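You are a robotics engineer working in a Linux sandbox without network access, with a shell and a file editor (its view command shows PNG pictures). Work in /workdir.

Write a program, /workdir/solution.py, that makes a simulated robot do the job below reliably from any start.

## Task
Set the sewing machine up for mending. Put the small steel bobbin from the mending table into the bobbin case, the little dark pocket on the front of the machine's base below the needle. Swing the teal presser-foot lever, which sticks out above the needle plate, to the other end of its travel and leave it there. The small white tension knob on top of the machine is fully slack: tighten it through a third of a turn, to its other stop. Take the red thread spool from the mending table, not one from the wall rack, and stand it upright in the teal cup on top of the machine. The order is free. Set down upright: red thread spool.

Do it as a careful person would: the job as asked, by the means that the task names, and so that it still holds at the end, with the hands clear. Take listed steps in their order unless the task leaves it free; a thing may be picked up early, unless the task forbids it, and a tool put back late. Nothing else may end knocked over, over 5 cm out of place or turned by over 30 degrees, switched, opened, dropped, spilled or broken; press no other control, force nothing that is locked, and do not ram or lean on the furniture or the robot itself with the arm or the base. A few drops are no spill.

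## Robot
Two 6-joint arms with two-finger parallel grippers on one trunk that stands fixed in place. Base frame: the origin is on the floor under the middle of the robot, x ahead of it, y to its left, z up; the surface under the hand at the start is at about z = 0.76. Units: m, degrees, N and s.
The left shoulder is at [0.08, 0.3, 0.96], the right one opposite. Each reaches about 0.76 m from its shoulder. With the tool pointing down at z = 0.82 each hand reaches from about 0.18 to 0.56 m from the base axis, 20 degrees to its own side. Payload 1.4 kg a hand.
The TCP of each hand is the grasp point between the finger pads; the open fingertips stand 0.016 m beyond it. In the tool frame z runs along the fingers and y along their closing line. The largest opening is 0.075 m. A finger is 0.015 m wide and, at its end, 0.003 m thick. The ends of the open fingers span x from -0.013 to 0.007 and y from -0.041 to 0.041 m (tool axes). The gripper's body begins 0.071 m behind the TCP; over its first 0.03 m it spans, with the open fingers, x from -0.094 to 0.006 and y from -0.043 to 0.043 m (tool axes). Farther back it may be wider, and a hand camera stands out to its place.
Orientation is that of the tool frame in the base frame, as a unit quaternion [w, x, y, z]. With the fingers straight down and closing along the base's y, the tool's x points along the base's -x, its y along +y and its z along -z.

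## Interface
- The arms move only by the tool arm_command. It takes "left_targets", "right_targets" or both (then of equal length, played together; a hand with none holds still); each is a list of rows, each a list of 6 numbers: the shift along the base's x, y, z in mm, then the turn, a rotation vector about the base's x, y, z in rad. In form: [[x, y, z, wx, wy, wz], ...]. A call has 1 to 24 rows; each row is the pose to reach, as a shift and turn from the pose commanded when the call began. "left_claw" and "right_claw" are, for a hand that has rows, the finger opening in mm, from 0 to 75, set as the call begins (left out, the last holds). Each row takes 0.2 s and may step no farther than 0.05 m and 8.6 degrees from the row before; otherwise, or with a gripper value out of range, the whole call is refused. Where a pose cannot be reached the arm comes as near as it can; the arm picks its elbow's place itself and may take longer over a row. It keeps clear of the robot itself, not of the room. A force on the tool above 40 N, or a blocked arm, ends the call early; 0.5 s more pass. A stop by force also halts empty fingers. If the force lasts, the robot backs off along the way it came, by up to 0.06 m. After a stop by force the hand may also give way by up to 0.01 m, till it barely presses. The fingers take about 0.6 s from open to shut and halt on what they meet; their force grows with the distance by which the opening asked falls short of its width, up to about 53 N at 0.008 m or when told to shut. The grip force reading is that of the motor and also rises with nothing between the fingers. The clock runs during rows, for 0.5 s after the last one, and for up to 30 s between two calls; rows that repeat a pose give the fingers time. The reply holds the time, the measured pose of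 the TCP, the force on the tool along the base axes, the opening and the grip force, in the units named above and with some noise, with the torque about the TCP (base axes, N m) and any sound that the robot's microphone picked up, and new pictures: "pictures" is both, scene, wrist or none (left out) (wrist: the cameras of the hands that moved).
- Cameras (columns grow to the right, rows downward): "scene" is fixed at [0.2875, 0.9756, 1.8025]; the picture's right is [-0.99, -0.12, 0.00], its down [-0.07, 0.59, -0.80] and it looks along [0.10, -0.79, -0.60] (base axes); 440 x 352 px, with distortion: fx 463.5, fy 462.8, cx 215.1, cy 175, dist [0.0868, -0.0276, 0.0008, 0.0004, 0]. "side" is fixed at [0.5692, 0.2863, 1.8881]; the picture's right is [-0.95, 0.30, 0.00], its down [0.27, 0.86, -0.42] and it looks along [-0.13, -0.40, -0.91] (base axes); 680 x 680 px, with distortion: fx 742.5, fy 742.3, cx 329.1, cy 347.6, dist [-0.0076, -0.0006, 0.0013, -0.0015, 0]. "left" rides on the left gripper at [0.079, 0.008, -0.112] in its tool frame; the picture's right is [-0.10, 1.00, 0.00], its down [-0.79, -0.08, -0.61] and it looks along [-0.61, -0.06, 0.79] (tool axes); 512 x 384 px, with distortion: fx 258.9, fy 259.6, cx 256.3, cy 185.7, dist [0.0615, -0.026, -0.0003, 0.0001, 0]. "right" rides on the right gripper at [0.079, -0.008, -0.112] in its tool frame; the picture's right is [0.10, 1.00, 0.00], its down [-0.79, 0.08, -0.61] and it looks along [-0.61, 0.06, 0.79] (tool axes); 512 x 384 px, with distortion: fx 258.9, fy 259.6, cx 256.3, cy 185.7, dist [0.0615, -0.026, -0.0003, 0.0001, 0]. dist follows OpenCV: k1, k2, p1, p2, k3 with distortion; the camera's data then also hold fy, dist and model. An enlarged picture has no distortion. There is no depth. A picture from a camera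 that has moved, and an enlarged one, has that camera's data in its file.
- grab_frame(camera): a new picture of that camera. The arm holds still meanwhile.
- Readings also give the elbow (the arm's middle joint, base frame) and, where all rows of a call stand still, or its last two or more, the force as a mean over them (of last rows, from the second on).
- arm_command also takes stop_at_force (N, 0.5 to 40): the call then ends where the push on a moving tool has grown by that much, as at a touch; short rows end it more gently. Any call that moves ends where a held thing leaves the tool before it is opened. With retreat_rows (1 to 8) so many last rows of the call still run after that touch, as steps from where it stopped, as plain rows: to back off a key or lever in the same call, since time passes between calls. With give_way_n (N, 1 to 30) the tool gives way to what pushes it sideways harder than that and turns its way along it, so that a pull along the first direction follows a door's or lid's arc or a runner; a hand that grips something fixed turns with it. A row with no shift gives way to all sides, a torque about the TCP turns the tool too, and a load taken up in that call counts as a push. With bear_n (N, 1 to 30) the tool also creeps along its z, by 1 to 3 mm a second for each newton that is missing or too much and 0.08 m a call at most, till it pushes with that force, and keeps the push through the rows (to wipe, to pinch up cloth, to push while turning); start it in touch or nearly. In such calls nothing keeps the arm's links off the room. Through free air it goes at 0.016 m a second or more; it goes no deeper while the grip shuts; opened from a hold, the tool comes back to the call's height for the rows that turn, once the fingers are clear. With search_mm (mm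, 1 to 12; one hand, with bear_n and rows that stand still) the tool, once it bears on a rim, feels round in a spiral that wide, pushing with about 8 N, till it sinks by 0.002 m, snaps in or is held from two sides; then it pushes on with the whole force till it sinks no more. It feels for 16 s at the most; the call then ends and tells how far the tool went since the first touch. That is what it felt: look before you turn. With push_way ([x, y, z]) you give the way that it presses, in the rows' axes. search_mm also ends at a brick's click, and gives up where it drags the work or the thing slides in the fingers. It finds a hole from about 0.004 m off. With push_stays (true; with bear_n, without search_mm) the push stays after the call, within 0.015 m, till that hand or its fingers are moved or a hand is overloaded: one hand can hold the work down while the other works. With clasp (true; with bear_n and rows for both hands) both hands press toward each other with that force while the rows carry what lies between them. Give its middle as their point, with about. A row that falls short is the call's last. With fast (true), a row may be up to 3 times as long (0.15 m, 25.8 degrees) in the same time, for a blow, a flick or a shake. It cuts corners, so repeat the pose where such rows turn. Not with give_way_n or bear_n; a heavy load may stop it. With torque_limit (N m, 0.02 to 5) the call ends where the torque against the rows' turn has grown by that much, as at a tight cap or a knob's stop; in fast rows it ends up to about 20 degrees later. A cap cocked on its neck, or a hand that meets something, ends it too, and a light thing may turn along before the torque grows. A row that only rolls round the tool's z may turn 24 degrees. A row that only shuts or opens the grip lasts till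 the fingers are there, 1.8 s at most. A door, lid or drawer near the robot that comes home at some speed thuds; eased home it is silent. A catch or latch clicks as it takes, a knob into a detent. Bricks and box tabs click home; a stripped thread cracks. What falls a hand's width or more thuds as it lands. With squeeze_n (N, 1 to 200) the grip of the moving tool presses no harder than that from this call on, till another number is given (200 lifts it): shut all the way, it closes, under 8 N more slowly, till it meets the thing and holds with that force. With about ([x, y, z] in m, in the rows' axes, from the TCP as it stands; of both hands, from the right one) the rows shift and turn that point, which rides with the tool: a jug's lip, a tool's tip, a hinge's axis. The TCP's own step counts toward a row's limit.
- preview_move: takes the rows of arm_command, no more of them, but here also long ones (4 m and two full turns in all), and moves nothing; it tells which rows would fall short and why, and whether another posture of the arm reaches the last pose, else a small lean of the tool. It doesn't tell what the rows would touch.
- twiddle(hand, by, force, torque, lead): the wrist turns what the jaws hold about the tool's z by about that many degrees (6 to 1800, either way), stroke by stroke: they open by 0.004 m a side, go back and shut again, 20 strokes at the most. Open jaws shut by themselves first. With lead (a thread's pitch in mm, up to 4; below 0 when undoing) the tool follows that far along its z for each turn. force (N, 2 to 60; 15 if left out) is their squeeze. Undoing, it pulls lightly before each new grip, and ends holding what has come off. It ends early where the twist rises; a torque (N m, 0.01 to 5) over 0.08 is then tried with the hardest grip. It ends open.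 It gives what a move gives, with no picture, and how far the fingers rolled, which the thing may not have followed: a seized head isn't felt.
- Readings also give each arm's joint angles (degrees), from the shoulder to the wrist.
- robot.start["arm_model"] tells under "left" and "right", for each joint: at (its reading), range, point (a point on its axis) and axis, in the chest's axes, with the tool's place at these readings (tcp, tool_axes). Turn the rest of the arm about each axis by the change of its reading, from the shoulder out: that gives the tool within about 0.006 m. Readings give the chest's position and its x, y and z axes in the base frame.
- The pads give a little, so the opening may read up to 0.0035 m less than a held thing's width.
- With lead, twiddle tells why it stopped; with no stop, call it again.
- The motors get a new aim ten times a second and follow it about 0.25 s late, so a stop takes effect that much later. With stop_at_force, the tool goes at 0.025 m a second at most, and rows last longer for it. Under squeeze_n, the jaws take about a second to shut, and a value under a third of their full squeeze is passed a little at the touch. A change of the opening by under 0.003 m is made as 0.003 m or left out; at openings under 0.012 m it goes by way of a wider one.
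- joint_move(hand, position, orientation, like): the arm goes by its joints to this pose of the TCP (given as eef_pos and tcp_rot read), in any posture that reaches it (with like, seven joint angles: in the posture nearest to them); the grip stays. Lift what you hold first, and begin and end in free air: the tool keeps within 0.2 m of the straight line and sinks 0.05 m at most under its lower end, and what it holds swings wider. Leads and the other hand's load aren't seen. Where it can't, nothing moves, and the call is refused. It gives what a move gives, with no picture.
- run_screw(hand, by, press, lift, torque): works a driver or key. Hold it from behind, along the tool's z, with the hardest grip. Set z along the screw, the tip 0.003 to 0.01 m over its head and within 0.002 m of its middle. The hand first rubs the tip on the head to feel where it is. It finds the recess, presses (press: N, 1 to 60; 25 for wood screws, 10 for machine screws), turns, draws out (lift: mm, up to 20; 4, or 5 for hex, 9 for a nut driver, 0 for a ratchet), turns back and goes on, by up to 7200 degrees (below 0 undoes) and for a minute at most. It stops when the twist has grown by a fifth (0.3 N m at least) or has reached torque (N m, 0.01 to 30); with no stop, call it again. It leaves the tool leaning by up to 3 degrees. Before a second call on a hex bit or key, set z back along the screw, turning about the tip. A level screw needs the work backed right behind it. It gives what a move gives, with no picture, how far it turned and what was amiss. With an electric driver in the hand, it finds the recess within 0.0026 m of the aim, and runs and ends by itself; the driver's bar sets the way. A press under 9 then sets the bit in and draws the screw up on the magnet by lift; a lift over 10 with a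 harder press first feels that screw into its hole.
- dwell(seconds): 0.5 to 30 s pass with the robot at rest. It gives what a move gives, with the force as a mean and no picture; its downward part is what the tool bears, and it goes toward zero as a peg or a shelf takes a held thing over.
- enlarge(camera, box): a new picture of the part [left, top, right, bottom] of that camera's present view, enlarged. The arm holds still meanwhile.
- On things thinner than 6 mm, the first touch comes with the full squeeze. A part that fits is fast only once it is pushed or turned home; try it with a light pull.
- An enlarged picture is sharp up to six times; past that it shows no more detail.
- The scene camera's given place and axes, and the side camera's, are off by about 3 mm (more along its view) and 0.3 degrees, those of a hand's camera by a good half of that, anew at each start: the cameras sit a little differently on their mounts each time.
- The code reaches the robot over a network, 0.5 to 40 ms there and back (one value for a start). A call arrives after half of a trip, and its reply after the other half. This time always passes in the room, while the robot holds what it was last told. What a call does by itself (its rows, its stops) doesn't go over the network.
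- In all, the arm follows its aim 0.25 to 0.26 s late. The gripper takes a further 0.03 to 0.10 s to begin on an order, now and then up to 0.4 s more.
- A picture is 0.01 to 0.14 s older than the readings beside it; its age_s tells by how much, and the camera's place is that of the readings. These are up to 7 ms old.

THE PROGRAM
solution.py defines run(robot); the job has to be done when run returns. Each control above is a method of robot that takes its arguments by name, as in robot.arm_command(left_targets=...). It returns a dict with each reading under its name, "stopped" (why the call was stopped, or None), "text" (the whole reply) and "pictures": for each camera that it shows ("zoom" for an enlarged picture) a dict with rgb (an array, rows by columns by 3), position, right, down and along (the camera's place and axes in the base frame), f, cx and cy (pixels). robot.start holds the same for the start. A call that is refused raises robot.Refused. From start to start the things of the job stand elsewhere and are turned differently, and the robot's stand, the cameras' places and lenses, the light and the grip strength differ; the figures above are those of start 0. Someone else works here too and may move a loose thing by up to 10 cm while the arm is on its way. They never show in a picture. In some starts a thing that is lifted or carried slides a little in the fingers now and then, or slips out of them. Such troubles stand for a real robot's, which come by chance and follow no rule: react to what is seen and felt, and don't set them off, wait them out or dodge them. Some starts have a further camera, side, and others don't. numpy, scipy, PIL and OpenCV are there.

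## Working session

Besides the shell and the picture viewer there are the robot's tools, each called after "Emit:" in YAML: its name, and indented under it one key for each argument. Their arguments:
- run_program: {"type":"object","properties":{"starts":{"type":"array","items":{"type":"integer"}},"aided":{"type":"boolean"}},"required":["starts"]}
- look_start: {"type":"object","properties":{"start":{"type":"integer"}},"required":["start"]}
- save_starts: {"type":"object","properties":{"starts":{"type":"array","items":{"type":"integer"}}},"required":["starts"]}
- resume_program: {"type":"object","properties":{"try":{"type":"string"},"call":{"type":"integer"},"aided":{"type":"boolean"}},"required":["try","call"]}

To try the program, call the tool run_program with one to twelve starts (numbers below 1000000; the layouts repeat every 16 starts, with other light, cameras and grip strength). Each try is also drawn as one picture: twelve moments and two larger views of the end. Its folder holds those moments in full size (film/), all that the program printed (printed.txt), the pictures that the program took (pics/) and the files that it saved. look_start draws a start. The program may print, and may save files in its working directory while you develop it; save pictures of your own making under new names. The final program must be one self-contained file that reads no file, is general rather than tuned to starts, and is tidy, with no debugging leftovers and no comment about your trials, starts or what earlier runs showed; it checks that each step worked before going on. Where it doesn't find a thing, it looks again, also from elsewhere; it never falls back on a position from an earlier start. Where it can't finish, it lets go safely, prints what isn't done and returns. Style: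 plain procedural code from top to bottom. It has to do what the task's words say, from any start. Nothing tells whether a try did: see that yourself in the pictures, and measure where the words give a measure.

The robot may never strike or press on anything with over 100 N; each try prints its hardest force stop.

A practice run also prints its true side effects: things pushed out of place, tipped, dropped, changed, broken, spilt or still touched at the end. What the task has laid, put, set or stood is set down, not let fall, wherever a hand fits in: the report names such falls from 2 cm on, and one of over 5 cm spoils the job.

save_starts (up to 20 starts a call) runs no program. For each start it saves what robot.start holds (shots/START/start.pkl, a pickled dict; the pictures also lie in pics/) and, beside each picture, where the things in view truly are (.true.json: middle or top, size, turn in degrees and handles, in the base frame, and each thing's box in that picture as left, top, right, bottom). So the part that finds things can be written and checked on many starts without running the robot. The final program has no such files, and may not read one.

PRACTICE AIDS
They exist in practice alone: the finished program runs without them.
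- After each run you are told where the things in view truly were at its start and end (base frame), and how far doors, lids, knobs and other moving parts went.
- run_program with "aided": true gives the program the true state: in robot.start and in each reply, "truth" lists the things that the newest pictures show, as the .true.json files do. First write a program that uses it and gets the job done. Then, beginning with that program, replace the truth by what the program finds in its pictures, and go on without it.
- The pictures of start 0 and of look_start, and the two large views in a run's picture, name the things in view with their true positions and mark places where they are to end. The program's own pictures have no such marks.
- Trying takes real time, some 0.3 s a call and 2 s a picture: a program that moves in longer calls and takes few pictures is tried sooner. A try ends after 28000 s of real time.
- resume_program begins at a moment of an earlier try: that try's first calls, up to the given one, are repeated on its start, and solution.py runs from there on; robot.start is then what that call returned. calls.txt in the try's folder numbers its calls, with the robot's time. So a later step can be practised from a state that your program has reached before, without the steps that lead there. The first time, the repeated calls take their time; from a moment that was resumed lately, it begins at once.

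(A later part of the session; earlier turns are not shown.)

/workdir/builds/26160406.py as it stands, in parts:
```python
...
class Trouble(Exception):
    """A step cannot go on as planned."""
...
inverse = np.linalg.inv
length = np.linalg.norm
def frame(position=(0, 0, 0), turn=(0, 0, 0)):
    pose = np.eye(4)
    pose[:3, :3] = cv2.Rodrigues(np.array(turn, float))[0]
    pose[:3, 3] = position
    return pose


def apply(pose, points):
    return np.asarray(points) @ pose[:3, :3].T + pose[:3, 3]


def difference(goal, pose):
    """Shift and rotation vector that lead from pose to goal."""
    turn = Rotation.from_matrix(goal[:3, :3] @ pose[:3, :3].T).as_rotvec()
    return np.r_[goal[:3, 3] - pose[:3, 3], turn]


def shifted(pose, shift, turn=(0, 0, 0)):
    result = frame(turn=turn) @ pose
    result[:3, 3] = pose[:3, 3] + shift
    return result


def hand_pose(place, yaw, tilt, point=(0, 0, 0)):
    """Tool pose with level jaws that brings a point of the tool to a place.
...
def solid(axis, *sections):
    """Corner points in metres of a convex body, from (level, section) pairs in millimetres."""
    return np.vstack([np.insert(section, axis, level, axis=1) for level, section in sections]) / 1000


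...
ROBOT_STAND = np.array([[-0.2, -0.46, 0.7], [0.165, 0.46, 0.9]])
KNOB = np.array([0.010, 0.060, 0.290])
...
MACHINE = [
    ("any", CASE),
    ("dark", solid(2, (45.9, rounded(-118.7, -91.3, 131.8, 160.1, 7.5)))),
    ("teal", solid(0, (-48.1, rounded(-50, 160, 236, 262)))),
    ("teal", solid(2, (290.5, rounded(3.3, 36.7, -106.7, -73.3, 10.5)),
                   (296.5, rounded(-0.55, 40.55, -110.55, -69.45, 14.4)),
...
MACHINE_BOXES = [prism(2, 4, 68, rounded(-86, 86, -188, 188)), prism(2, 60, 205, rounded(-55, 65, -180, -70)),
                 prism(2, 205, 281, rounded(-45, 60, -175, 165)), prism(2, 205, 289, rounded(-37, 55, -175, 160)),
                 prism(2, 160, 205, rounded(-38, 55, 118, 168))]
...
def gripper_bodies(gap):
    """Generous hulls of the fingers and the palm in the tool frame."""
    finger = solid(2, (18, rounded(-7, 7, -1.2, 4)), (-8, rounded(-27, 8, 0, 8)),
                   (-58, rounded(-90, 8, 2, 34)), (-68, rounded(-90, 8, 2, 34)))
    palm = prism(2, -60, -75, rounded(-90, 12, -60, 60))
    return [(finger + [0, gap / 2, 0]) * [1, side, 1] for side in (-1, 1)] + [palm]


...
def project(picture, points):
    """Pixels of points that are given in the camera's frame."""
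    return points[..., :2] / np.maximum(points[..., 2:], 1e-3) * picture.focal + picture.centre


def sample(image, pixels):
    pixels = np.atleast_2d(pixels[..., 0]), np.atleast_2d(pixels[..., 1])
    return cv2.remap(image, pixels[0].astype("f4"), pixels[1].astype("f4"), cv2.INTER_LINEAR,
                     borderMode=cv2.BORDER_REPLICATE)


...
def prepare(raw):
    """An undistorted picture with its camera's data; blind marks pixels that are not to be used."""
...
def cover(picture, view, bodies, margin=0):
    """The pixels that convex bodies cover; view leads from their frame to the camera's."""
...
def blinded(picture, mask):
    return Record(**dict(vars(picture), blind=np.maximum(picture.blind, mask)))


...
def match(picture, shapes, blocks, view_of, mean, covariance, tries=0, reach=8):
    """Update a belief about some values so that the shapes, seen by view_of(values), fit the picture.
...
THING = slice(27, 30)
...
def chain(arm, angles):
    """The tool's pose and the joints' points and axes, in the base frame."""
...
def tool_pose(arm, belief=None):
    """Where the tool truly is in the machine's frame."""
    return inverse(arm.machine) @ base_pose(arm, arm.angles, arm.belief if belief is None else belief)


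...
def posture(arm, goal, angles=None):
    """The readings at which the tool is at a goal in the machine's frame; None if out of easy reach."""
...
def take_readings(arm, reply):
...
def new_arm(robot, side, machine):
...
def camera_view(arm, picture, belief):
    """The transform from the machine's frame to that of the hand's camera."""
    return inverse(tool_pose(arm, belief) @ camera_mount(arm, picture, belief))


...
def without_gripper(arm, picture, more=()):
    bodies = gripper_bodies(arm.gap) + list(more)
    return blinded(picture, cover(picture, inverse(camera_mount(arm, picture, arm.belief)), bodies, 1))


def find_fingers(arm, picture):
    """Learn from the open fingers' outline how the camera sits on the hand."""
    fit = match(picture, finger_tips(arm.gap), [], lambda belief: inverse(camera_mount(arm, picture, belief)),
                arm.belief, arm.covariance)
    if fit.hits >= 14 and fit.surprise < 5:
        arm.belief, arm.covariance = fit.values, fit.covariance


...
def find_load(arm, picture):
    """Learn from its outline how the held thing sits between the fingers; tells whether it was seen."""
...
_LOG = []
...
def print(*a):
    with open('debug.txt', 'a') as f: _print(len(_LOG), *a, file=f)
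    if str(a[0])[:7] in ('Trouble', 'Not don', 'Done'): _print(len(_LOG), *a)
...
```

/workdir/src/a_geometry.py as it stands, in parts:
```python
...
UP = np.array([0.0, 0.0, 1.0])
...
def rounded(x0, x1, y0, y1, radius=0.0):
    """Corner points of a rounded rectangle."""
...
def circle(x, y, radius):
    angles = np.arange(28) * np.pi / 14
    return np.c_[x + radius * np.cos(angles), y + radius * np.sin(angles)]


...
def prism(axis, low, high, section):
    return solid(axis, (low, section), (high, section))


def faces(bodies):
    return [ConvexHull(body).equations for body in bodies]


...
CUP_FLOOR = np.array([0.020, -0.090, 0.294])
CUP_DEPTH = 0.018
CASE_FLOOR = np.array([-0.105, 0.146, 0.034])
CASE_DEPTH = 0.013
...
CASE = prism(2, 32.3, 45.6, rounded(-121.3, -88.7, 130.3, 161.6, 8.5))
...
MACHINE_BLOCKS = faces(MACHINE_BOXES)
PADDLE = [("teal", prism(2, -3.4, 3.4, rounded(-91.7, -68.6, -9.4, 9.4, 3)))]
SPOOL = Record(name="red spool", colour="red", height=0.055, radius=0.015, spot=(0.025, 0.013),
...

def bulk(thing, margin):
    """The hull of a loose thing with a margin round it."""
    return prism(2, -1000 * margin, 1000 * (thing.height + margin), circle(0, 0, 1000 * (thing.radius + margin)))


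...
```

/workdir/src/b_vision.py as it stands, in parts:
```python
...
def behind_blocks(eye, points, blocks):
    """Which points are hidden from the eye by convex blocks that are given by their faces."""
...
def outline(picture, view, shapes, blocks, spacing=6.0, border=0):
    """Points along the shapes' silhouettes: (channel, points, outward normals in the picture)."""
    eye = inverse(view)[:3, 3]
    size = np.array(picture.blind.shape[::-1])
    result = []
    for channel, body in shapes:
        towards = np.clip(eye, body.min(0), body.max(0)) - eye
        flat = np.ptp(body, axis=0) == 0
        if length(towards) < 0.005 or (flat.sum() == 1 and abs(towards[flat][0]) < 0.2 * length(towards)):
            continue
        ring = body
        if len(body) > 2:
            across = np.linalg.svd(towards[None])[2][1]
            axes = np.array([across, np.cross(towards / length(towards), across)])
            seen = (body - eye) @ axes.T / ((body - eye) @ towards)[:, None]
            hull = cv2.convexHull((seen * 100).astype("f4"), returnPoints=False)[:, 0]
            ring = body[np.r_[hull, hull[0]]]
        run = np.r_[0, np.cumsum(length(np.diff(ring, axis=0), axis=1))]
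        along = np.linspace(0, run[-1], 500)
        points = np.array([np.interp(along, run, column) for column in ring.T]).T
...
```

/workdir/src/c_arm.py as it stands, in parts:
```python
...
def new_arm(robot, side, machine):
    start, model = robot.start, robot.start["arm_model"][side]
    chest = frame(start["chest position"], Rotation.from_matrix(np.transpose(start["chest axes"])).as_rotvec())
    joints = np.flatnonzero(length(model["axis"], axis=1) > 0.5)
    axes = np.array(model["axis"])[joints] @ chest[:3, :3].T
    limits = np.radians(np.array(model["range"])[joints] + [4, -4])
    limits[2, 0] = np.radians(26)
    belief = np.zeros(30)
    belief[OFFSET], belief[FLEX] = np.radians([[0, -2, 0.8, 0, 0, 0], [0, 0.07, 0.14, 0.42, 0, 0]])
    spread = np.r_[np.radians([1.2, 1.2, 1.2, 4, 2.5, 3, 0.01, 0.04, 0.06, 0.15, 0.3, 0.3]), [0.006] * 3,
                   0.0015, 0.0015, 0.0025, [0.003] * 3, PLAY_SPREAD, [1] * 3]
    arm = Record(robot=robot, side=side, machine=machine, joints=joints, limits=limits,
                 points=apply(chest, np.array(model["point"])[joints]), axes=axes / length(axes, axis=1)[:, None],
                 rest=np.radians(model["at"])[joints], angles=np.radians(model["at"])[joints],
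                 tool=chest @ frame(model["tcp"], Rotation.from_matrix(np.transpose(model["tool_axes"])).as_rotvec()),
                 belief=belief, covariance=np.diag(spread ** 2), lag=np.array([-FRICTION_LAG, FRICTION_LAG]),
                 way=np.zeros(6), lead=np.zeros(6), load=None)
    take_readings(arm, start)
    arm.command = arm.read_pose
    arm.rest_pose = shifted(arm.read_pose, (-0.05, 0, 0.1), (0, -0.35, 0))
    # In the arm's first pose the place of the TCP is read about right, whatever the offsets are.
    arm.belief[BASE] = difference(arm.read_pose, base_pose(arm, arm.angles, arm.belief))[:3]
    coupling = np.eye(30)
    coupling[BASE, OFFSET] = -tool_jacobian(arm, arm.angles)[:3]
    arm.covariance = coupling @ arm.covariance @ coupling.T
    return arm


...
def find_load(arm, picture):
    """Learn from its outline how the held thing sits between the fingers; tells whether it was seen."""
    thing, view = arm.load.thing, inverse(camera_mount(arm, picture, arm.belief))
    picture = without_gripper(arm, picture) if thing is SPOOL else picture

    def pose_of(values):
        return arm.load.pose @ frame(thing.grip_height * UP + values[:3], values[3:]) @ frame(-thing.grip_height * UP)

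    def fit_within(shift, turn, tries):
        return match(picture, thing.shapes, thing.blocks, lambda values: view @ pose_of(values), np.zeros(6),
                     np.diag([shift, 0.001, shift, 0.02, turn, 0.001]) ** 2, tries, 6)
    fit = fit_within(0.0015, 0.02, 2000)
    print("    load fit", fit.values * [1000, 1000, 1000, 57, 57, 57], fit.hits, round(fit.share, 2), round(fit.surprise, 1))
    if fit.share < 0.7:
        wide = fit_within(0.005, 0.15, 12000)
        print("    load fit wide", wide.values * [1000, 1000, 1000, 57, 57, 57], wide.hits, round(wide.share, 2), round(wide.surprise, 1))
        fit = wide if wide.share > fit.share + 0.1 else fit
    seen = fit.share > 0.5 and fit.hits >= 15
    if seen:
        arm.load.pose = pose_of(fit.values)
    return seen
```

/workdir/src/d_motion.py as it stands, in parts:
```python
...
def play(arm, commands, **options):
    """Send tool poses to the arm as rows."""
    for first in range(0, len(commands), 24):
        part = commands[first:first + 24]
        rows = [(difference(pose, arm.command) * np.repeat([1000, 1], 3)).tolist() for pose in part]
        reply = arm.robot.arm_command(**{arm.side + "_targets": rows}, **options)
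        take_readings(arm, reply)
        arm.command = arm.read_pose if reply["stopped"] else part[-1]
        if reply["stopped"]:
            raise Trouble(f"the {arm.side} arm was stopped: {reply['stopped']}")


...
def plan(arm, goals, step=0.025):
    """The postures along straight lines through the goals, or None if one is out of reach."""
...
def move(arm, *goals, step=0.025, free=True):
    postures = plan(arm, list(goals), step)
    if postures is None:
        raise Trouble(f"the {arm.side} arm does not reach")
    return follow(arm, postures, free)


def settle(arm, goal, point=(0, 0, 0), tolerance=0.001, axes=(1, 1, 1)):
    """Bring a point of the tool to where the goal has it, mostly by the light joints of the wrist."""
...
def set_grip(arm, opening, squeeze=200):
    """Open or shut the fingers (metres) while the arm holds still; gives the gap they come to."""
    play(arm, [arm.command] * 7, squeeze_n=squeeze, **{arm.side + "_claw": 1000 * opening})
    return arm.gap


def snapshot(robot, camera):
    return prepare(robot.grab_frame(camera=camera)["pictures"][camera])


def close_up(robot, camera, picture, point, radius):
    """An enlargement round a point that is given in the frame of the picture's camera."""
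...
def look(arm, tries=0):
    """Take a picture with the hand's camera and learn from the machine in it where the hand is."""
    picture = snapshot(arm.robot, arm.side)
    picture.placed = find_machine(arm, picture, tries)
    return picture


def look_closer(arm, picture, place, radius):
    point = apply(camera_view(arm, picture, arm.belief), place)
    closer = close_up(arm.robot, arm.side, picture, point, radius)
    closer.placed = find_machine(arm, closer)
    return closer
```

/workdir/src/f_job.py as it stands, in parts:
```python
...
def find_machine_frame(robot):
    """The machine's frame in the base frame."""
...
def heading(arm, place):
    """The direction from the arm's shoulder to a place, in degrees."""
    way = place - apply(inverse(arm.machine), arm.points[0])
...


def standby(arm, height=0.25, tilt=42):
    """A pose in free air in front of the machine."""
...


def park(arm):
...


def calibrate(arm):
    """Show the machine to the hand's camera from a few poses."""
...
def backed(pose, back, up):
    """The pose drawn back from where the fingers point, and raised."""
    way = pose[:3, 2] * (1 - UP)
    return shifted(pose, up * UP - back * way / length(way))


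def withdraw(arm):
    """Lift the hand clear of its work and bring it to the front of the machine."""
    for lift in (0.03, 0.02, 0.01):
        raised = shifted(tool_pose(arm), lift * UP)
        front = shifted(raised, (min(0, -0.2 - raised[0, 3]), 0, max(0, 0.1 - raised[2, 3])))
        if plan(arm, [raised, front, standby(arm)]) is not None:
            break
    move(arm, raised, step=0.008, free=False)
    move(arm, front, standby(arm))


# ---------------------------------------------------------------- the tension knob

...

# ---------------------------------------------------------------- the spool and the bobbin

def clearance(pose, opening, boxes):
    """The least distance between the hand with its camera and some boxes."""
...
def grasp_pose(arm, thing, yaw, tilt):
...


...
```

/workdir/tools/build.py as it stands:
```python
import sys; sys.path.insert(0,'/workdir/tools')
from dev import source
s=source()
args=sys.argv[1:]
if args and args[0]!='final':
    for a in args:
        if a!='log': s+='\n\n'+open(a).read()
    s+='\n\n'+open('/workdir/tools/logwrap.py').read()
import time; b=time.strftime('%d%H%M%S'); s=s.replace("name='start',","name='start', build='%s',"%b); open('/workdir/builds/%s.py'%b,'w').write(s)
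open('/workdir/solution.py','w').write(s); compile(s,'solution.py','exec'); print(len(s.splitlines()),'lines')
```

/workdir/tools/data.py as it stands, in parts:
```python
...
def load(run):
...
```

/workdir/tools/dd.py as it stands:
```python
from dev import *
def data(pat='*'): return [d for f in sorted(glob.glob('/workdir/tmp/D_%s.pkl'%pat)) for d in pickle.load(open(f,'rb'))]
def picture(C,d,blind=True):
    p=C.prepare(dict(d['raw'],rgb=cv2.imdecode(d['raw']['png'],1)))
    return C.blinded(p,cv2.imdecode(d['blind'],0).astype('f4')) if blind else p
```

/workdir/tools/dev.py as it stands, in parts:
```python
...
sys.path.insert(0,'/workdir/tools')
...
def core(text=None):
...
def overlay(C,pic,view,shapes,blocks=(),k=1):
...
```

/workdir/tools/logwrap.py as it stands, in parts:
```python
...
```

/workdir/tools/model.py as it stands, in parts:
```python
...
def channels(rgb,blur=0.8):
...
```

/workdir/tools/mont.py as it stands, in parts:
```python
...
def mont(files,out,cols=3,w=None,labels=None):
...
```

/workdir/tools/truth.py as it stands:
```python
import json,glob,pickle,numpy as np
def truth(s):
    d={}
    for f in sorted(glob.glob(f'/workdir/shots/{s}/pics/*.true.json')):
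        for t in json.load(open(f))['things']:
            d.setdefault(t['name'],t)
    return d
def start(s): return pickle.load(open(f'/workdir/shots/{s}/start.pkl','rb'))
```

```bash
cd /workdir; grep -h -A0 -E 'candidate.*red' runs/015_start{3,11}/debug.txt | cut -c1-120; cd tools; cat > t33.py <<'E'
from dev import *
from truth import *
C=core(); C.print=lambda *a:None
class R: pass
rng=np.random.default_rng(0); tot={}
for s in range(16):
    T=truth(s); r=R(); r.start=start(s)
    if 'sewing machine tension dial' not in T: continue
    O=np.array(T['sewing machine tension dial']['pivot'])-C.KNOB; M=C.frame(O); out=[]
    for name,thing,side,tilt in(('wound bobbin',C.BOBBIN,'left',48),('red thread spool',C.SPOOL,'right',62)):
        if name not in T: continue
        arm=C.new_arm(r,side,M); p=np.array(T[name]['centre'])-O; bad=[]
        for a in range(0,360,45):
          for d in (.05,.1):
            q=p[:2]+d*np.array([np.cos(np.radians(a)),np.sin(np.radians(a))])
            if q[0]>-.09-thing.radius-.02 or q[0]<-.33+thing.radius+.01: continue
            arm.belief[C.THING]=[*q,0]; nat=C.heading(arm,np.r_[q,0]); ok=False
            for off in (0,-20,20,-40,40,-60,60,-80,80):
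                poses=[C.backed(C.grasp_pose(arm,thing,nat+off,tilt),*o) for o in C.APPROACH]
                boxes=[[b.min(0),b.max(0)] for b in C.MACHINE_BOXES+[C.CASE]]+[C.apply(C.inverse(M),C.ROBOT_STAND)]
                if all(C.posture(arm,x) is not None for x in poses) and min(C.clearance(x,thing.opening,boxes) for x in poses)>0: ok=True; break
            tot.setdefault((name,d),[]).append(ok)
            if not ok: bad.append('%d/%d'%(a,d*100))
        out.append('%s %s bad %s'%(name[:5],(p[:2]*1000).round(),' '.join(bad)))
    print(s,O[:2],' | '.join(out))
print({k:round(np.mean(v),2) for k,v in tot.items()})
E
timeout 550 python3 t33.py
```

```text
75   candidate right red spool [-178. -134.    0.] [-169.7 -133.8   -0. ] 116 0.94
--
88   candidate right red spool [-208. -180.    0.] [-199.  -183.8   -0. ] 117 0.93
--
60   candidate scene red spool [-292. -126.    0.] [-287.9 -136.6    0. ] 52 0.93
--
73   candidate scene red spool [-274. -222.    0.] [-271.1 -231.9   -0. ] 51 0.93
0 [ 0.65 -0.1 ] wound [-258.  132.] bad  | red t [-276. -169.] bad 
1 [ 0.65 -0.1 ] wound [-237.  142.] bad  | red t [-201. -116.] bad 
2 [ 0.65 -0.1 ] wound [-215.   53.] bad  | red t [-261. -108.] bad 
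3 [0.65 0.  ] wound [-171.   93.] bad  | red t [-171. -134.] bad 
4 [ 0.65 -0.1 ] wound [-180.    6.] bad  | red t [-185. -152.] bad 
5 [ 0.6  -0.05] wound [-231.   82.] bad  | red t [-303.  -63.] bad 
6 [ 0.65 -0.05] wound [-176.   54.] bad  | red t [-201.  -61.] bad 
7 [ 0.6  -0.05] wound [-236.   54.] bad  | red t [-279.  -80.] bad 
8 [ 0.6  -0.05] wound [-203.   12.] bad  | red t [-167. -152.] bad 
9 [ 0.65 -0.05] wound [-191.   52.] bad  | red t [-195.  -71.] bad 
10 [ 0.65 -0.1 ] wound [-171.  100.] bad  | red t [-199.  -45.] bad 
11 [0.6 0. ] wound [-237.  163.] bad  | red t [-289. -129.] bad 
12 [0.65 0.  ] wound [-237.  115.] bad  | red t [-260. -142.] bad 
13 [0.65 0.05] wound [-165.   77.] bad  | red t [-260. -182.] bad 
14 [ 0.65 -0.05] wound [-222.  158.] bad  | red t [-156.   32.] bad 
15 [ 0.7 -0.1] wound [-154.   85.] bad  | red t [-201.   82.] bad 
{('wound bobbin', 0.05): np.float64(1.0), ('wound bobbin', 0.1): np.float64(1.0), ('red thread spool', 0.05): np.float64(1.0), ('red thread spool', 0.1): np.float64(1.0)}
```

```bash
cd /workdir/tools; cat > t34.py <<'E'
from dd import *
C=core(); D=data('015*'); B=C.BOBBIN; ims=[];lab=[]
for d in D:
    if d['kind']=='track' and d['share']<.7:
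        pic=picture(C,d)
        f=C.match(pic,B.shapes,B.blocks,lambda x:d['view0']@C.frame(x),np.zeros(3),np.diag([.002,.002,.001])**2,3000,5)
        print(d['run'],d['call'],d['share'],(C.inverse(d['view0'])@d['view'])[:3,3]*1000,f.values*1000,f.share)
        for v in (d['view'],d['view0']@C.frame(f.values)):
            c=C.project(pic,C.apply(v,[0,0,.006])); im=overlay(C,pic,v,B.shapes,B.blocks,2)
            ims.append(cv2.getRectSubPix(im,(400,320),tuple(map(float,2*c)))[::-1,::-1].copy()); lab.append(d['run'])
mont(ims,'../tmp/m.png',6,300,lab)
E
timeout 200 python3 t34.py; cd ..; for d in runs/01[345]*; do echo -n "${d:9} $(grep pointer $d/debug.txt | awk '{printf "%s:%.0f ", $3, $NF}')|  "; done
```

```text
015_start11 151 0.6237623762376238 [-0.56 -0.01  0.17] [ 0.01 -3.5  -0.39] 0.9897959183673469
015_start12 160 0.49504950495049505 [-0.24 -0.18  0.01] [-0.56 -2.68 -0.24] 0.98
015_start15 147 0.6746411483253588 [ 0.07 -0.24  0.17] [ 0.13 -0.64  0.42] 0.8803827751196173
start15 side:3 side:-52 side:-60 |  start3 side:-2 side:-59 side:-60 |  start5 side:-11 side:-60 |  start8 side:-14 side:-60 |  start0 side:-10 side:-60 |  start1 side:-13 side:-60 |  start2 side:-11 side:-60 |  start6 side:-1 side:-60 side:-60 |  start7 side:-12 side:-60 |  start10 side:-5 side:-60 |  start11 side:-10 side:-60 |  start12 side:-1 side:-61 side:-61 |  start14 side:-3 side:-60 side:-60 |  start15 side:3 side:-50 side:-60 |  start3 side:-3 side:-60 side:-60 |  start9 side:-6 side:-61 |  
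```

View /workdir/tmp/m.png

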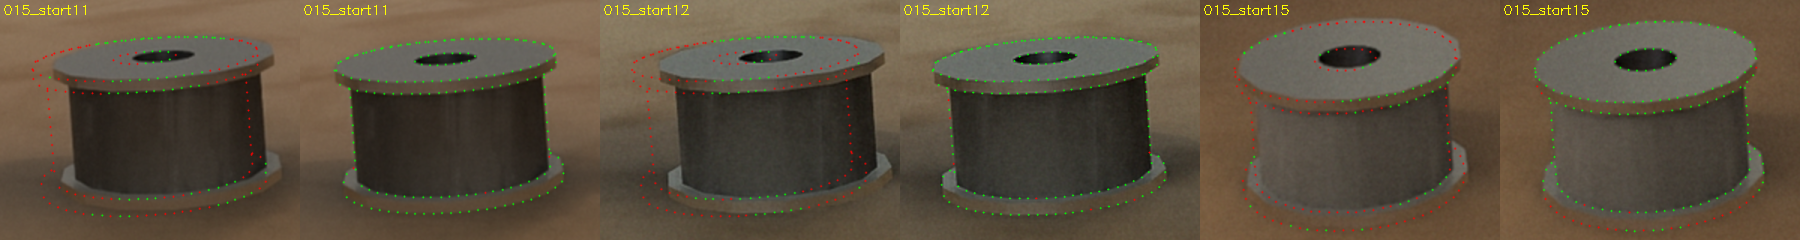

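```bash
cd /workdir; for d in shots/*; do [ -f $d/pics/000_side.png ] || echo -n "noside:$d "; done; ls shots/0/pics; cp -r src tmp/src_015
python3 - <<'E'
p='src/a_geometry.py'; s=open(p).read()
a=s.index('PADDLE = '); b=s.index('def bulk(')
s=s[:a]+'''FITTINGS = [CASE, prism(2, 135, 195, rounded(-92, 0, 90, 114)), prism(2, 118, 162, rounded(-72, -50, -147, -103))]
PADDLE = [("teal", prism(2, -3.4, 3.4, rounded(-91.7, -68.6, -9.4, 9.4, 3)))]


def disc(channel, low, high, radius):
    return channel, prism(2, low, high, circle(0, 0, radius))


SPOOL_BODY = [disc("red", 5.1, 50.7, 13.5), disc("any", 50.7, 55.2, 14.75), disc("any", 0.5, 5.1, 14.75)]
BOBBIN_BODY = [disc("any", 10.6, 11.7, 10.17), disc("any", 1.1, 10.6, 8.98), disc("any", 0, 1.1, 10.17)]
BOBBIN_FACES = [disc(channel, level, level + 0.05, radius)
                for level in (11.65, 0) for channel, radius in (("any", 10.17), ("dark", 2.8))]
TIP = (0.006, 0, 0.016)

# spot: height and radius of the thing's coloured part; axle: height of its axis when it lies;
# table_tilt: the most tilt of the hand at which the hand's camera stays off the table;
# rights_from: the most lean from which the thing comes to stand by itself.
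SPOOL = Record(name="red spool", colour="red", height=0.055, radius=0.015, axle=0.0143, spot=(0.025, 0.013),
               shapes=SPOOL_BODY, blocks=faces(body for _, body in SPOOL_BODY),
               grip_height=0.040, grip_point=(0, 0, 0.003), opening=0.060, widths=(0.020, 0.060),
               table_tilt=62, rights_from=22, floor=CUP_FLOOR, depth=CUP_DEPTH, seated_shapes=SPOOL_BODY[:2],
               holder=faces([prism(2, -4, 20, rounded(-20, 20, -20, 20))]))
BOBBIN = Record(name="bobbin", colour="grey", height=0.0117, radius=0.0103, axle=0.009, spot=(0.012, 0.0103),
                shapes=BOBBIN_BODY + BOBBIN_FACES, blocks=faces(body for _, body in BOBBIN_BODY),
                grip_height=0.005, grip_point=TIP, opening=0.045, widths=(0.006, 0.023),
                table_tilt=48, rights_from=45, floor=CASE_FLOOR, depth=CASE_DEPTH, seated_shapes=BOBBIN_FACES[:2],
                holder=[])


'''+s[b:]
open(p,'w').write(s)

p='src/b_vision.py'; s=open(p).read()
s=s.replace('''        ring = body
''','''        if 0 < np.ptp(body[:, 2]) < 0.0001 and behind_blocks(eye, body.mean(0)[None], blocks)[0]:
            continue
        ring = body
''')
s=s.replace('''    """Points along the shapes' silhouettes: (channel, points, outward normals in the picture)."""
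''','''    """Points along the shapes' silhouettes: (channel, points, outward normals in the picture).

    Flat shapes that are seen edge-on and thin end faces that are turned away are left out.
    """
''')
open(p,'w').write(s)

p='src/c_arm.py'; s=open(p).read()
s=s.replace('''    """Learn from its outline how the held thing sits between the fingers; tells whether it was seen."""''','''    """Learn from its outline how the held thing sits between the fingers, even if it has slid."""''')
a=s.index('    def pose_of(values):'); 
s=s[:a]+'''    grip = apply(arm.load.pose, thing.grip_height * UP)

    def pose_of(values):
        return frame(grip + values[:3], values[3:]) @ frame(-grip) @ arm.load.pose

    def fit_within(shift, turn, tries):
        return match(picture, thing.shapes, thing.blocks, lambda values: view @ pose_of(values), np.zeros(6),
                     np.diag([shift, 0.001, shift, 0.015, turn, 0.015]) ** 2, tries, 6)

    fit = fit_within(0.0015, 0.02, 2000)
    print("    load fit", fit.values * [1000, 1000, 1000, 57, 57, 57], fit.hits, round(fit.share, 2), round(fit.surprise, 1))
    if fit.share < 0.75:
        wide = fit_within(0.005, 0.15, 12000)
        print("    load fit wide", wide.values * [1000, 1000, 1000, 57, 57, 57], wide.hits, round(wide.share, 2), round(wide.surprise, 1))
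        fit = wide if wide.share > fit.share + 0.1 else fit
    arm.load.seen = fit.share > 0.5 and fit.hits >= 15
    if arm.load.seen:
        arm.load.pose = pose_of(fit.values)
'''
s=s.replace("way=np.zeros(6), lead=np.zeros(6), load=None)","way=np.zeros(6), lead=np.zeros(6), was_stopped=False, load=None, obstacles=[])")
open(p,'w').write(s)
E
grep -n "joint_move" -r exp tools | head
```

```text
000_left.json
000_left.png
000_left.true.json
000_right.json
000_right.png
000_right.true.json
000_scene.json
000_scene.png
000_scene.true.json
000_side.json
000_side.png
000_side.true.json
```

```bash
cd /workdir; cat > src/e_table.py <<'E'


# ---------------------------------------------------------------- finding loose things on the table

CELL = 0.002
TABLE_GRID = np.stack(np.meshgrid(np.arange(-0.36, -0.07, CELL), np.arange(-0.44, 0.48, CELL), [0.0],
                                  indexing="ij"), -1)[:, :, 0]


def fixed_cameras(robot):
    return [camera for camera in ("side", "scene") if camera in robot.start["pictures"]]


def coloured(picture, colour):
    """The pixels that are red, grey or white."""
    light = picture.channels["seam"] + 5
    if colour == "red":
        return picture.channels["red"] > 0.4 * light
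    return (-picture.channels["plain"] < 0.22 * light) & (light > (135 if colour == "white" else 30))


def spots(picture, view, colour, height, radius, least):
    """Places on the table over which a round spot of a colour lies at that height, the clearest first."""
    pixels = project(picture, apply(view, TABLE_GRID + height * UP))
    machine = cover(picture, view, [body for _, body in MACHINE], 1)
    seen = 1 - sample(np.maximum(picture.blind, machine), pixels)
    found = sample(coloured(picture, colour).astype("f4"), pixels) * seen
    span = np.arange(-15, 16) * CELL / radius
    distance = np.hypot(*np.meshgrid(span, span))
    inner, ring = distance < 0.85, abs(distance - 1.55) < 0.25
    inner_found, inner_seen, ring_found, ring_seen = (cv2.filter2D(image, -1, kernel / kernel.sum())
                                                      for kernel in (inner, ring) for image in (found, seen))
    score = inner_found / (inner_seen + 0.01) - ring_found / (ring_seen + 0.01)
    score = cv2.GaussianBlur(score * (inner_seen > 0.7) * (ring_seen > 0.4), (0, 0), 1)
    peaks = (score > least) & (score == cv2.dilate(score, np.ones((21, 21), "u1")))
    return TABLE_GRID[peaks][np.argsort(-score[peaks])]


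def on_table(thing, lying, values):
    """The pose of a thing on the table, from the x and y of its middle and, if it lies, its heading."""
    if not lying:
        return frame((values[0], values[1], 0))
    middle = frame((values[0], values[1], thing.axle), values[2] * UP) @ frame(turn=(0, np.pi / 2, 0))
    return middle @ frame(-thing.height / 2 * UP)


def hidden_by_hand(arm, camera, picture):
    return without_gripper(arm, picture) if camera == arm.side else picture


def sightings(arm, camera, picture, view, thing):
    """How well the thing's outline, standing or lying, fits enlargements of the likely spots."""
    for place in spots(hidden_by_hand(arm, camera, picture), view, thing.colour, *thing.spot, 0.4)[:4]:
        closer = close_up(arm.robot, camera, picture, apply(view, place + thing.spot[0] * UP), 0.06)
        closer_view = inverse(closer.pose) @ picture.pose @ view
        closer = hidden_by_hand(arm, camera, closer)
        spread = np.diag([0.3 * thing.height, 0.3 * thing.height, 0.25]) ** 2
        for lying, angle in [(False, 0)] + [(True, angle) for angle in np.arange(6) * np.pi / 6]:
            fit = match(closer, thing.shapes, thing.blocks,
                        lambda values: closer_view @ on_table(thing, lying, values), place + angle * UP, spread, 3000, 5)
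            print("  candidate", camera, thing.name, lying, fit.values * [1000, 1000, 57], fit.hits, round(fit.share, 2))
            if fit.hits >= 10:
                yield Record(share=fit.share - 0.1 * lying, lying=lying, values=fit.values)
                if fit.share > 0.8 and not lying:
                    return


def other_things(picture, view, own_body):
    """The boxes of the spools and bobbins that a picture shows besides the given body."""
    picture = blinded(picture, cover(picture, view, [own_body], 1))
    return [[spot - other.radius * (1 - UP), spot + other.radius * (1 - UP) + other.height * UP]
            for other, colour in ((SPOOL, "white"), (BOBBIN, "grey"))
            for spot in spots(picture, view, colour, other.height, other.radius, 0.7)]


def survey(arm, thing):
    """Look over the table for a thing, from several places if need be, and note what else stands about."""
    sign = 1 if arm.side == "left" else -1
    best = Record(share=0)
    for turn, (y, yaw) in enumerate(((0.13, 0), (0.0, -20), (0.23, 0), (-0.1, -30), (0.08, 25))):
        pose = hand_pose((-0.26, sign * y + 0.02, 0.2), sign * yaw, 15)
        if plan(arm, [pose]) is None:
            continue
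        move(arm, pose)
        shown = []
        for camera in [arm.side] + fixed_cameras(arm.robot):
            picture = look(arm) if camera == arm.side else snapshot(arm.robot, camera)
            view = camera_view(arm, picture, arm.belief) if camera == arm.side else inverse(picture.pose) @ arm.machine
            shown.append((hidden_by_hand(arm, camera, picture), view))
            if best.share < 0.75:
                best = max([best, *sightings(arm, camera, picture, view, thing)], key=lambda seen: seen.share)
        if best.share > 0.7 - 0.05 * turn:
            body = apply(on_table(thing, best.lying, best.values), bulk(thing, 0.008))
            arm.obstacles = [box for picture, view in shown for box in other_things(picture, view, body)]
            return best.lying, best.values
    raise Trouble(f"the {thing.name} is not to be seen on the table")


def track(arm, thing, lying):
    """Refine the belief about the hand and a thing on the table; tells whether the thing is still there."""
    arm.covariance[THING, THING] += np.diag([0.002, 0.002, 0.03]) ** 2
    middle = apply(on_table(thing, lying, arm.belief[THING]), thing.height / 2 * UP)
    closer = without_gripper(arm, look_closer(arm, look(arm), middle, 0.02 + thing.height / 2))
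    fit = match(closer, thing.shapes, thing.blocks,
                lambda belief: camera_view(arm, closer, belief) @ on_table(thing, lying, belief[THING]),
                arm.belief, arm.covariance, 3000, 5)
    there = fit.share > 0.5 and fit.hits >= 8 and fit.surprise < 5
    print("  track", thing.name, fit.values[THING] * [1000, 1000, 57], fit.hits, round(fit.share, 2), round(fit.surprise, 1))
    if there:
        arm.belief, arm.covariance = fit.values, fit.covariance
    return there
E
python3 - <<'E'
p='/workdir/src/f_job.py'; s=open(p).read()
a=s.index('# ---------------------------------------------------------------- the spool and the bobbin')
head=s[:a]
head=head.replace('''    way = pose[:3, 2] * (1 - UP)
''','''    way = np.cross(pose[:3, 1], UP)
''').replace('"""The pose drawn back from where the fingers point, and raised."""','"""The pose drawn back against the hand\'s heading, and raised."""')
head=head.replace('''    move(arm, raised, step=0.008, free=False)
    move(arm, front, standby(arm))
''','''    move(arm, raised, step=0.008, free=False)
    move(arm, front, standby(arm))
    if arm.was_stopped:
        renew_command(arm)
''')
open(p,'w').write(head.rstrip()+'\n')
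open('/workdir/src/g_things.py','w').write('''

# ---------------------------------------------------------------- taking and holding a loose thing

APPROACH = ((0.05, 0.085), (0.03, 0.035), (0.0, 0.0))


def clearance(pose, opening, boxes):
    """The least distance between the hand with its camera and some boxes."""
    camera = solid(0, (-10, rounded(-15, 15, -170, -140)), (95, rounded(-22, 22, -140, -100)))
    parts = np.linspace(0, 1, 9)[:, None, None, None]
    points = np.vstack([(body * parts + body[:, None] * (1 - parts)).reshape(-1, 3)
                        for body in gripper_bodies(opening) + [camera]])
    points, boxes = apply(pose, points), np.array(boxes)
    return length(np.maximum(0, np.maximum(boxes[:, :1] - points, points - boxes[:, 1:])), axis=2).min()


def grasp_pose(thing, lying, values, yaw, tilt):
    """The tool pose that has a thing on the table between the fingers."""
    if not lying:
        return hand_pose((values[0], values[1], thing.grip_height), yaw, tilt, thing.grip_point)
    axis = frame(turn=values[2] * UP)[:3, 0]
    along = (thing.grip_height - thing.height / 2) * np.cos(values[2] - np.radians(yaw)) * axis
    return hand_pose(along + (values[0], values[1], thing.radius), yaw, tilt, (0, 0, 0.0215 - thing.radius))


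def grasp_options(arm, lying, values, tilt):
    """The ways to take a thing, as (cost, yaw, tilt); a lying one is best taken along it, from behind."""
    natural = heading(arm, np.r_[values[:2], 0])
    if not lying:
        return [(0.0001 * abs(offset), natural + offset, tilt) for offset in range(-90, 91, 5)]
    options = []
    for quarter in range(4):
        offset = (np.degrees(values[2]) + 90 * quarter - natural + 180) % 360 - 180
        options += [(0.0002 * tilt + 0.00002 * abs(offset) + 0.008 * (quarter % 2), natural + offset, tilt)
                    for tilt in (-15, -5, 5, 15, 30, 45) if abs(offset) < 110]
    return options


def best_grasp(arm, thing, lying, values, tilt):
    """The yaw and tilt at which the hand gets at a thing with room to spare; None if there is none."""
    boxes = arm.obstacles + [[body.min(0), body.max(0)] for body in MACHINE_BOXES + FITTINGS]
    boxes.append(apply(inverse(arm.machine), ROBOT_STAND))
    options = []
    for cost, yaw, tilt in grasp_options(arm, lying, values, tilt):
        poses = [backed(grasp_pose(thing, lying, values, yaw, tilt), *offsets) for offsets in APPROACH]
        if plan(arm, poses, 0.05) is not None:
            room = min(clearance(pose, opening_for(thing, lying, values, yaw), boxes) for pose in poses)
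            options += [(min(room, 0.025) - cost, yaw, tilt)] if room > 0 else []
    print("  grasp", lying, len(options), options and max(options))
    return max(options)[1:] if options else None


def opening_for(thing, lying, values, yaw):
    by_its_ends = lying and abs(np.sin(values[2] - np.radians(yaw))) > 0.7
    return max(thing.opening, min(thing.height + 0.03, 0.075)) if by_its_ends else thing.opening


def holding(arm):
    return arm.load is not None and arm.load.thing.widths[0] < arm.gap < arm.load.thing.widths[1]


def grip(arm, thing, pose):
    """Shut the fingers on a thing that has this pose, and lift it a little."""
    set_grip(arm, 0, 30)
    pose = inverse(tool_pose(arm)) @ pose
    pose[1, 3] -= apply(pose, thing.height / 2 * UP)[1]
    arm.load = Record(thing=thing, pose=pose, seen=False)
    DEV_LOAD(arm, "gripped")
    move(arm, shifted(tool_pose(arm), 0.022 * UP), step=0.006, free=False)


def pick_up(arm, thing, tilt):
    """Find a thing on the table, take it and lift it."""
    lying, values = survey(arm, thing)
    grasp = best_grasp(arm, thing, lying, values, tilt)
    if grasp is None:
        raise Trouble(f"the hand cannot get at the {thing.name}")
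    yaw, tilt = grasp
    set_grip(arm, opening_for(thing, lying, values, yaw))
    arm.belief[THING] = values
    arm.covariance[THING] = arm.covariance[:, THING] = 0
    arm.covariance[THING, THING] = np.diag([0.008, 0.008, 0.15]) ** 2
    for stage, offsets in enumerate(APPROACH):
        pose = grasp_pose(thing, lying, arm.belief[THING], yaw, tilt)
        move(arm, backed(pose, *offsets), step=0.008 if stage else 0.025)
        if not track(arm, thing, lying):
            move(arm, *[backed(pose, *offsets) for offsets in APPROACH[stage::-1]], step=0.012)
            raise Trouble(f"the {thing.name} is no longer where it was")
    x, y, angle = arm.belief[THING]
    settle(arm, grasp_pose(thing, lying, (x, y, angle), yaw, tilt), thing.grip_point)
    square_to_jaws = np.radians(yaw + 90 * round(abs(np.sin(angle - np.radians(yaw)))))
    grip(arm, thing, on_table(thing, lying, (x, y, square_to_jaws)))
    watch_load(arm)
    DEV_LOAD(arm, "lifted")
    move(arm, shifted(tool_pose(arm), 0.06 * UP))


def load_pose(arm):
    """Where the held thing is in the machine's frame."""
    return tool_pose(arm) @ arm.load.pose


def upright_tilt(arm):
    """The tilt of the hand at which the held thing is upright."""
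    return np.degrees(np.arctan2(-arm.load.pose[0, 2], -arm.load.pose[2, 2]))


def lean(pose):
    return np.degrees(np.arccos(min(pose[2, 2], 1)))


def watch_load(arm):
    """Check that the thing is still held, and look at it and at the machine behind it."""
    thing = arm.load.thing
    if not holding(arm):
        raise Trouble(f"the {thing.name} is not between the fingers")
    find_load(arm, look_closer(arm, look(arm), load_pose(arm)[:3, 3], 0.02 + thing.height / 2))


def free_place(arm, thing, tilt):
    """A clear place on the table near the arm's shoulder, and a yaw from which the hand gets at it."""
    for y in (0.12, 0.07, 0.17, 0.02, 0.22):
        for x in (-0.27, -0.22):
            place = np.array([x, (y if arm.side == "left" else -y) - arm.machine[1, 3], 0])
            clear = all(length(np.mean(box, 0)[:2] - place[:2]) > 0.07 for box in arm.obstacles)
            grasp = best_grasp(arm, thing, False, place, tilt) if clear else None
            if grasp is not None:
                return place, grasp[0]
    raise Trouble(f"there is no room on the table for the {thing.name}")


def put_down(arm):
    """Set the held thing on the table: upright if the hand can turn it so far, else lying."""
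    thing, tilt = arm.load.thing, upright_tilt(arm)
    tilt = np.clip(tilt if tilt < thing.table_tilt + thing.rights_from else tilt - 90, 5, thing.table_tilt)
    place, yaw = free_place(arm, thing, tilt)
    pose = hand_pose(place, yaw, tilt, apply(arm.load.pose, thing.height / 2 * UP))
    pose[2, 3] -= min(apply(pose @ arm.load.pose, bulk(thing, 0))[:, 2].min(), apply(pose, TIP)[2] - 0.002)
    print("  put down", place, yaw, tilt, lean(pose @ arm.load.pose))
    for height in (0.08, 0.02):
        move(arm, shifted(pose, height * UP))
        look(arm)
    move(arm, pose, step=0.004)
    DEV_LOAD(arm, "table")
    let_go(arm, 0.025)
    move(arm, backed(pose, *APPROACH[0]))


def let_go(arm, wider):
    """Open the fingers by so much and draw them up and away."""
    set_grip(arm, min(arm.gap + wider, 0.075))
    arm.load = None
    move(arm, backed(tool_pose(arm), 0.005, 0.02), step=0.005, free=False)


# ---------------------------------------------------------------- setting the spool and the bobbin in their places

def over_place(arm, aim, height, ahead=0.0):
    """The tool pose that has the held thing's foot at a height over the floor of its place."""
    tilt = np.clip(upright_tilt(arm), *aim.tilts)
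    return hand_pose(arm.load.thing.floor + (ahead, 0, height), aim.yaw, tilt, arm.load.pose[:3, 3])


def check_lean(arm, aim):
    if lean(over_place(arm, aim, 0) @ arm.load.pose) > aim.most_lean:
        raise Trouble(f"the {arm.load.thing.name} sits askew in the fingers")


def bring_near(arm, aim):
    """Carry the held thing to just before its place; gives the pose there."""
    check_lean(arm, aim)
    near = backed(over_place(arm, aim, arm.load.thing.depth), 0.05, 0.025)
    front = near.copy()
    front[0, 3] = min(-0.17, near[0, 3] - 0.03)
    for pose in (front, near):
        move(arm, pose)
        watch_load(arm)
        DEV_LOAD(arm, "near")
    return near


def hover(arm, aim, heights, ahead=0.0):
    """Bring the held thing down to just over the rim of its place, looking on the way."""
    for height, step in zip(heights, (0.012, 0.004)):
        check_lean(arm, aim)
        move(arm, over_place(arm, aim, arm.load.thing.depth + height, ahead), step=step)
        watch_load(arm)
        DEV_LOAD(arm, "hover")
    return over_place(arm, aim, arm.load.thing.depth + heights[-1], ahead)


def seated(arm, thing, near):
    """Whether the hand's camera sees the thing stand upright in its place, from one of a few poses."""
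    for back, up in ((0, 0), (0.02, 0.02), (0.05, 0.03)):
        move(arm, backed(near, back, up))
        closer = look_closer(arm, look(arm), thing.floor + thing.height / 2 * UP, 0.02 + thing.height / 2)
        view = camera_view(arm, closer, arm.belief)
        fit = match(without_gripper(arm, closer), thing.seated_shapes, thing.blocks + thing.holder,
                    lambda values: view @ frame(thing.floor + values[:3], values[3:]), np.zeros(6),
                    np.diag([0.003, 0.003, 0.001, 0.015, 0.015, 0.001]) ** 2, 3000, 5)
        print("  seated", fit.values * [1000, 1000, 1000, 57, 57, 57], fit.hits, round(fit.share, 2), round(fit.surprise, 1))
        if fit.share > 0.6 and fit.hits >= 12 and fit.surprise < 4.5:
            return True
    return False


def spool_aim(arm):
    """How the hand goes to the cup: as little tilted as the arm's reach allows."""
    yaw = heading(arm, CUP_FLOOR)
    for tilt in range(60, 80):
        angles = posture(arm, hand_pose(CUP_FLOOR + 0.084 * UP, yaw, tilt))
        if angles is not None and angles[2] > np.radians(38):
            break
    return Record(yaw=yaw, tilts=(tilt, 80), most_lean=22)


def lower_spool(arm, aim):
    """Bring the spool's foot down to the floor of the cup; if it rests on the rim, lift it and aim anew."""
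    for ahead in (-0.001, -0.003, 0.001):
        settle(arm, hover(arm, aim, (0.027, 0.015), ahead), arm.load.pose[:3, 3], 0.001, (0, 1, 0))
        move(arm, over_place(arm, aim, CUP_DEPTH - 0.006, ahead),
             over_place(arm, aim, 0, -0.01 * load_pose(arm)[0, 2]), step=0.003, free=False)
        DEV_LOAD(arm, "down")
        if holding(arm) and load_pose(arm)[2, 3] < CUP_FLOOR[2] + 0.009:
            return
        move(arm, shifted(tool_pose(arm), 0.012 * UP), step=0.004)
    raise Trouble("the spool does not go into the cup")


def place_spool(arm):
    aim = spool_aim(arm)
    pick_up(arm, SPOOL, min(aim.tilts[0], SPOOL.table_tilt))
    near = bring_near(arm, aim)
    lower_spool(arm, aim)
    let_go(arm, 0.025)
    if not seated(arm, SPOOL, near):
        raise Trouble("the spool is not seen upright in the cup")


def lower_bobbin(arm, aim):
    """Bring the bobbin as deep into its case as the finger tips, which stay above the rim, allow."""
    for _ in range(3):
        settle(arm, hover(arm, aim, (0.016, 0.004)), arm.load.pose[:3, 3])
        DEV_LOAD(arm, "settled")
        lowest = over_place(arm, aim, 0)
        lowest[2, 3] += max(0, CASE_FLOOR[2] + CASE_DEPTH + 0.001 - apply(lowest, TIP)[2])
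        for _ in range(2):
            if tool_pose(arm)[2, 3] > lowest[2, 3] + 0.002:
                move(arm, lowest, step=0.002)
        watch_load(arm)
        DEV_LOAD(arm, "down")
        foot = load_pose(arm)[:3, 3] - CASE_FLOOR
        if np.abs(foot[:2]).max() < 0.003 and foot[2] < CASE_DEPTH + 0.001 and lean(load_pose(arm)) < aim.most_lean:
            return
        move(arm, shifted(tool_pose(arm), 0.012 * UP), step=0.004)
    raise Trouble("the bobbin does not go into its case")


def place_bobbin(arm):
    aim = Record(yaw=-5, tilts=(42, 56), most_lean=15)
    pick_up(arm, BOBBIN, BOBBIN.table_tilt)
    near = bring_near(arm, aim)
    lower_bobbin(arm, aim)
    let_go(arm, 0.01)
    if not seated(arm, BOBBIN, near):
        over_rim = hand_pose(CASE_FLOOR + (0.003, 0, CASE_DEPTH + 0.002), aim.yaw, BOBBIN.table_tilt, TIP)
        set_grip(arm, 0.036)
        move(arm, shifted(over_rim, 0.02 * UP))
        look(arm)
        move(arm, over_rim, step=0.004)
        grip(arm, BOBBIN, frame(CASE_FLOOR))
        raise Trouble("the bobbin does not lie flat in its case")


def DEV_LOAD(arm, tag=""):
    if "truth" not in arm.robot.start:
        return print("  ", tag, "foot", (load_pose(arm)[:3, 3] - arm.load.thing.floor) * 1000, "tilt", round(lean(load_pose(arm))), "gap", arm.gap)
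    thing = arm.load.thing
    truth = {t["name"]: t for t in arm.robot.grab_frame(camera=arm.side).get("truth", [])}
    start = {t["name"]: t for t in arm.robot.start.get("truth", [])}
    name = "red thread spool" if thing is SPOOL else "wound bobbin"
    pose = load_pose(arm)
    if name in truth and "sewing machine tension dial" in start:
        centre = np.array(truth[name]["centre"]) - start["sewing machine tension dial"]["pivot"] + KNOB
        print("  ", tag, "foot", (pose[:3, 3] - thing.floor) * 1000, "est-true", (apply(pose, thing.height / 2 * UP) - centre) * 1000,
              "tilt", round(lean(pose)), truth[name]["tilt"], "gap", arm.gap)


# ---------------------------------------------------------------- the job

def get_clear(arm):
    """After a step has failed: put back what the hand holds, or else loosen its grip, and withdraw it."""
    if holding(arm):
        withdraw(arm)
        watch_load(arm)
        put_down(arm)
    else:
        arm.load = None
        set_grip(arm, np.clip(arm.gap + 0.015, 0.02, 0.075))
    withdraw(arm)


def attempt(name, step, arm, tries):
    """Do a step, if need be anew, and bring the arm back to rest; tells whether the step is done."""
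    done = clear = False
    for _ in range(tries):
        try:
            step(arm)
            done = True
            withdraw(arm)
            clear = True
        except (Trouble, arm.robot.Refused) as trouble:
            print(f"Trouble with {name}: {trouble}")
            clear = False
        for _ in range(3):
            if not clear:
                try:
                    get_clear(arm)
                    clear = True
                except (Trouble, arm.robot.Refused) as trouble:
                    print(f"Trouble in getting clear: {trouble}")
        if done or not clear:
            break
    park(arm)
    return done


def run(robot):
    machine = find_machine_frame(robot)
    left, right = arms = [new_arm(robot, side, machine) for side in ("left", "right")]
    for arm in arms:
        find_fingers(arm, prepare(robot.start["pictures"][arm.side]))
        park(arm)
    for arm in arms:
        calibrate(arm)
        park(arm)
    attempt("tension knob", turn_knob, max(arms, key=knob_stroke), 2)
    attempt("red spool", place_spool, right, 7)
    attempt("lever", swing_lever, left, 2)
    attempt("bobbin", place_bobbin, left, 7)
''')
p='/workdir/src/d_motion.py'; s=open(p).read()
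s=s.replace('''        arm.command = arm.read_pose if reply["stopped"] else part[-1]
        if reply["stopped"]:
            raise Trouble(f"the {arm.side} arm was stopped: {reply['stopped']}")
''','''        arm.command = part[-1]
        if reply["stopped"]:
            arm.command, arm.was_stopped = chain(arm, arm.angles + arm.lead)[0], True
            raise Trouble(f"the {arm.side} arm was stopped: {reply['stopped']}")


def renew_command(arm):
    """After a stop the commanded pose is only roughly known, so give the arm a definite one, in free air."""
    x, y, z, w = Rotation.from_matrix(arm.command[:3, :3]).as_quat()
    like = np.zeros(7)
    like[arm.joints] = np.degrees(arm.angles)
    take_readings(arm, arm.robot.joint_move(hand=arm.side, position=arm.command[:3, 3].tolist(),
                                            orientation=[w, x, y, z], like=like.tolist()))
    arm.was_stopped = False
''')
open(p,'w').write(s)
E
cat > exp/e3.py <<'E'
def run(robot):
    machine = find_machine_frame(robot)
    arm = new_arm(robot, "left", machine)
    find_fingers(arm, prepare(robot.start["pictures"][arm.side]))
    park(arm); calibrate(arm)
    def report(tag):
        out = []
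        for h in (0.3, 0.22, 0.3):
            move(arm, standby(arm, h)); out.append(difference(arm.command, arm.read_pose) * [1000,1000,1000,57,57,57])
        print("Trouble", tag, *out[1:])
    report("before")
    renew_command(arm); print("Trouble after renew", difference(arm.command, arm.read_pose) * [1000,1000,1000,57,57,57])
    report("renewed")
    try:
        play(arm, [shifted(arm.command, (0, 0.01 * k, -0.01 * k)) for k in range(1, 9)], stop_at_force=0.5)
    except Trouble as t:
        print("Trouble", t, _LOG[-1]["reply"]["text"][:400])
    report("stopped")
    renew_command(arm); print("Trouble after renew", difference(arm.command, arm.read_pose) * [1000,1000,1000,57,57,57], _LOG[-1]["reply"]["text"][:200])
    report("renewed")
    arm.command = shifted(arm.command, (0.01, 0, -0.01), (0, 0.03, 0))
    report("falsified")
    renew_command(arm)
    report("renewed")
E
python3 tools/build.py exp/e3.py
```

```text
1334 lines
```

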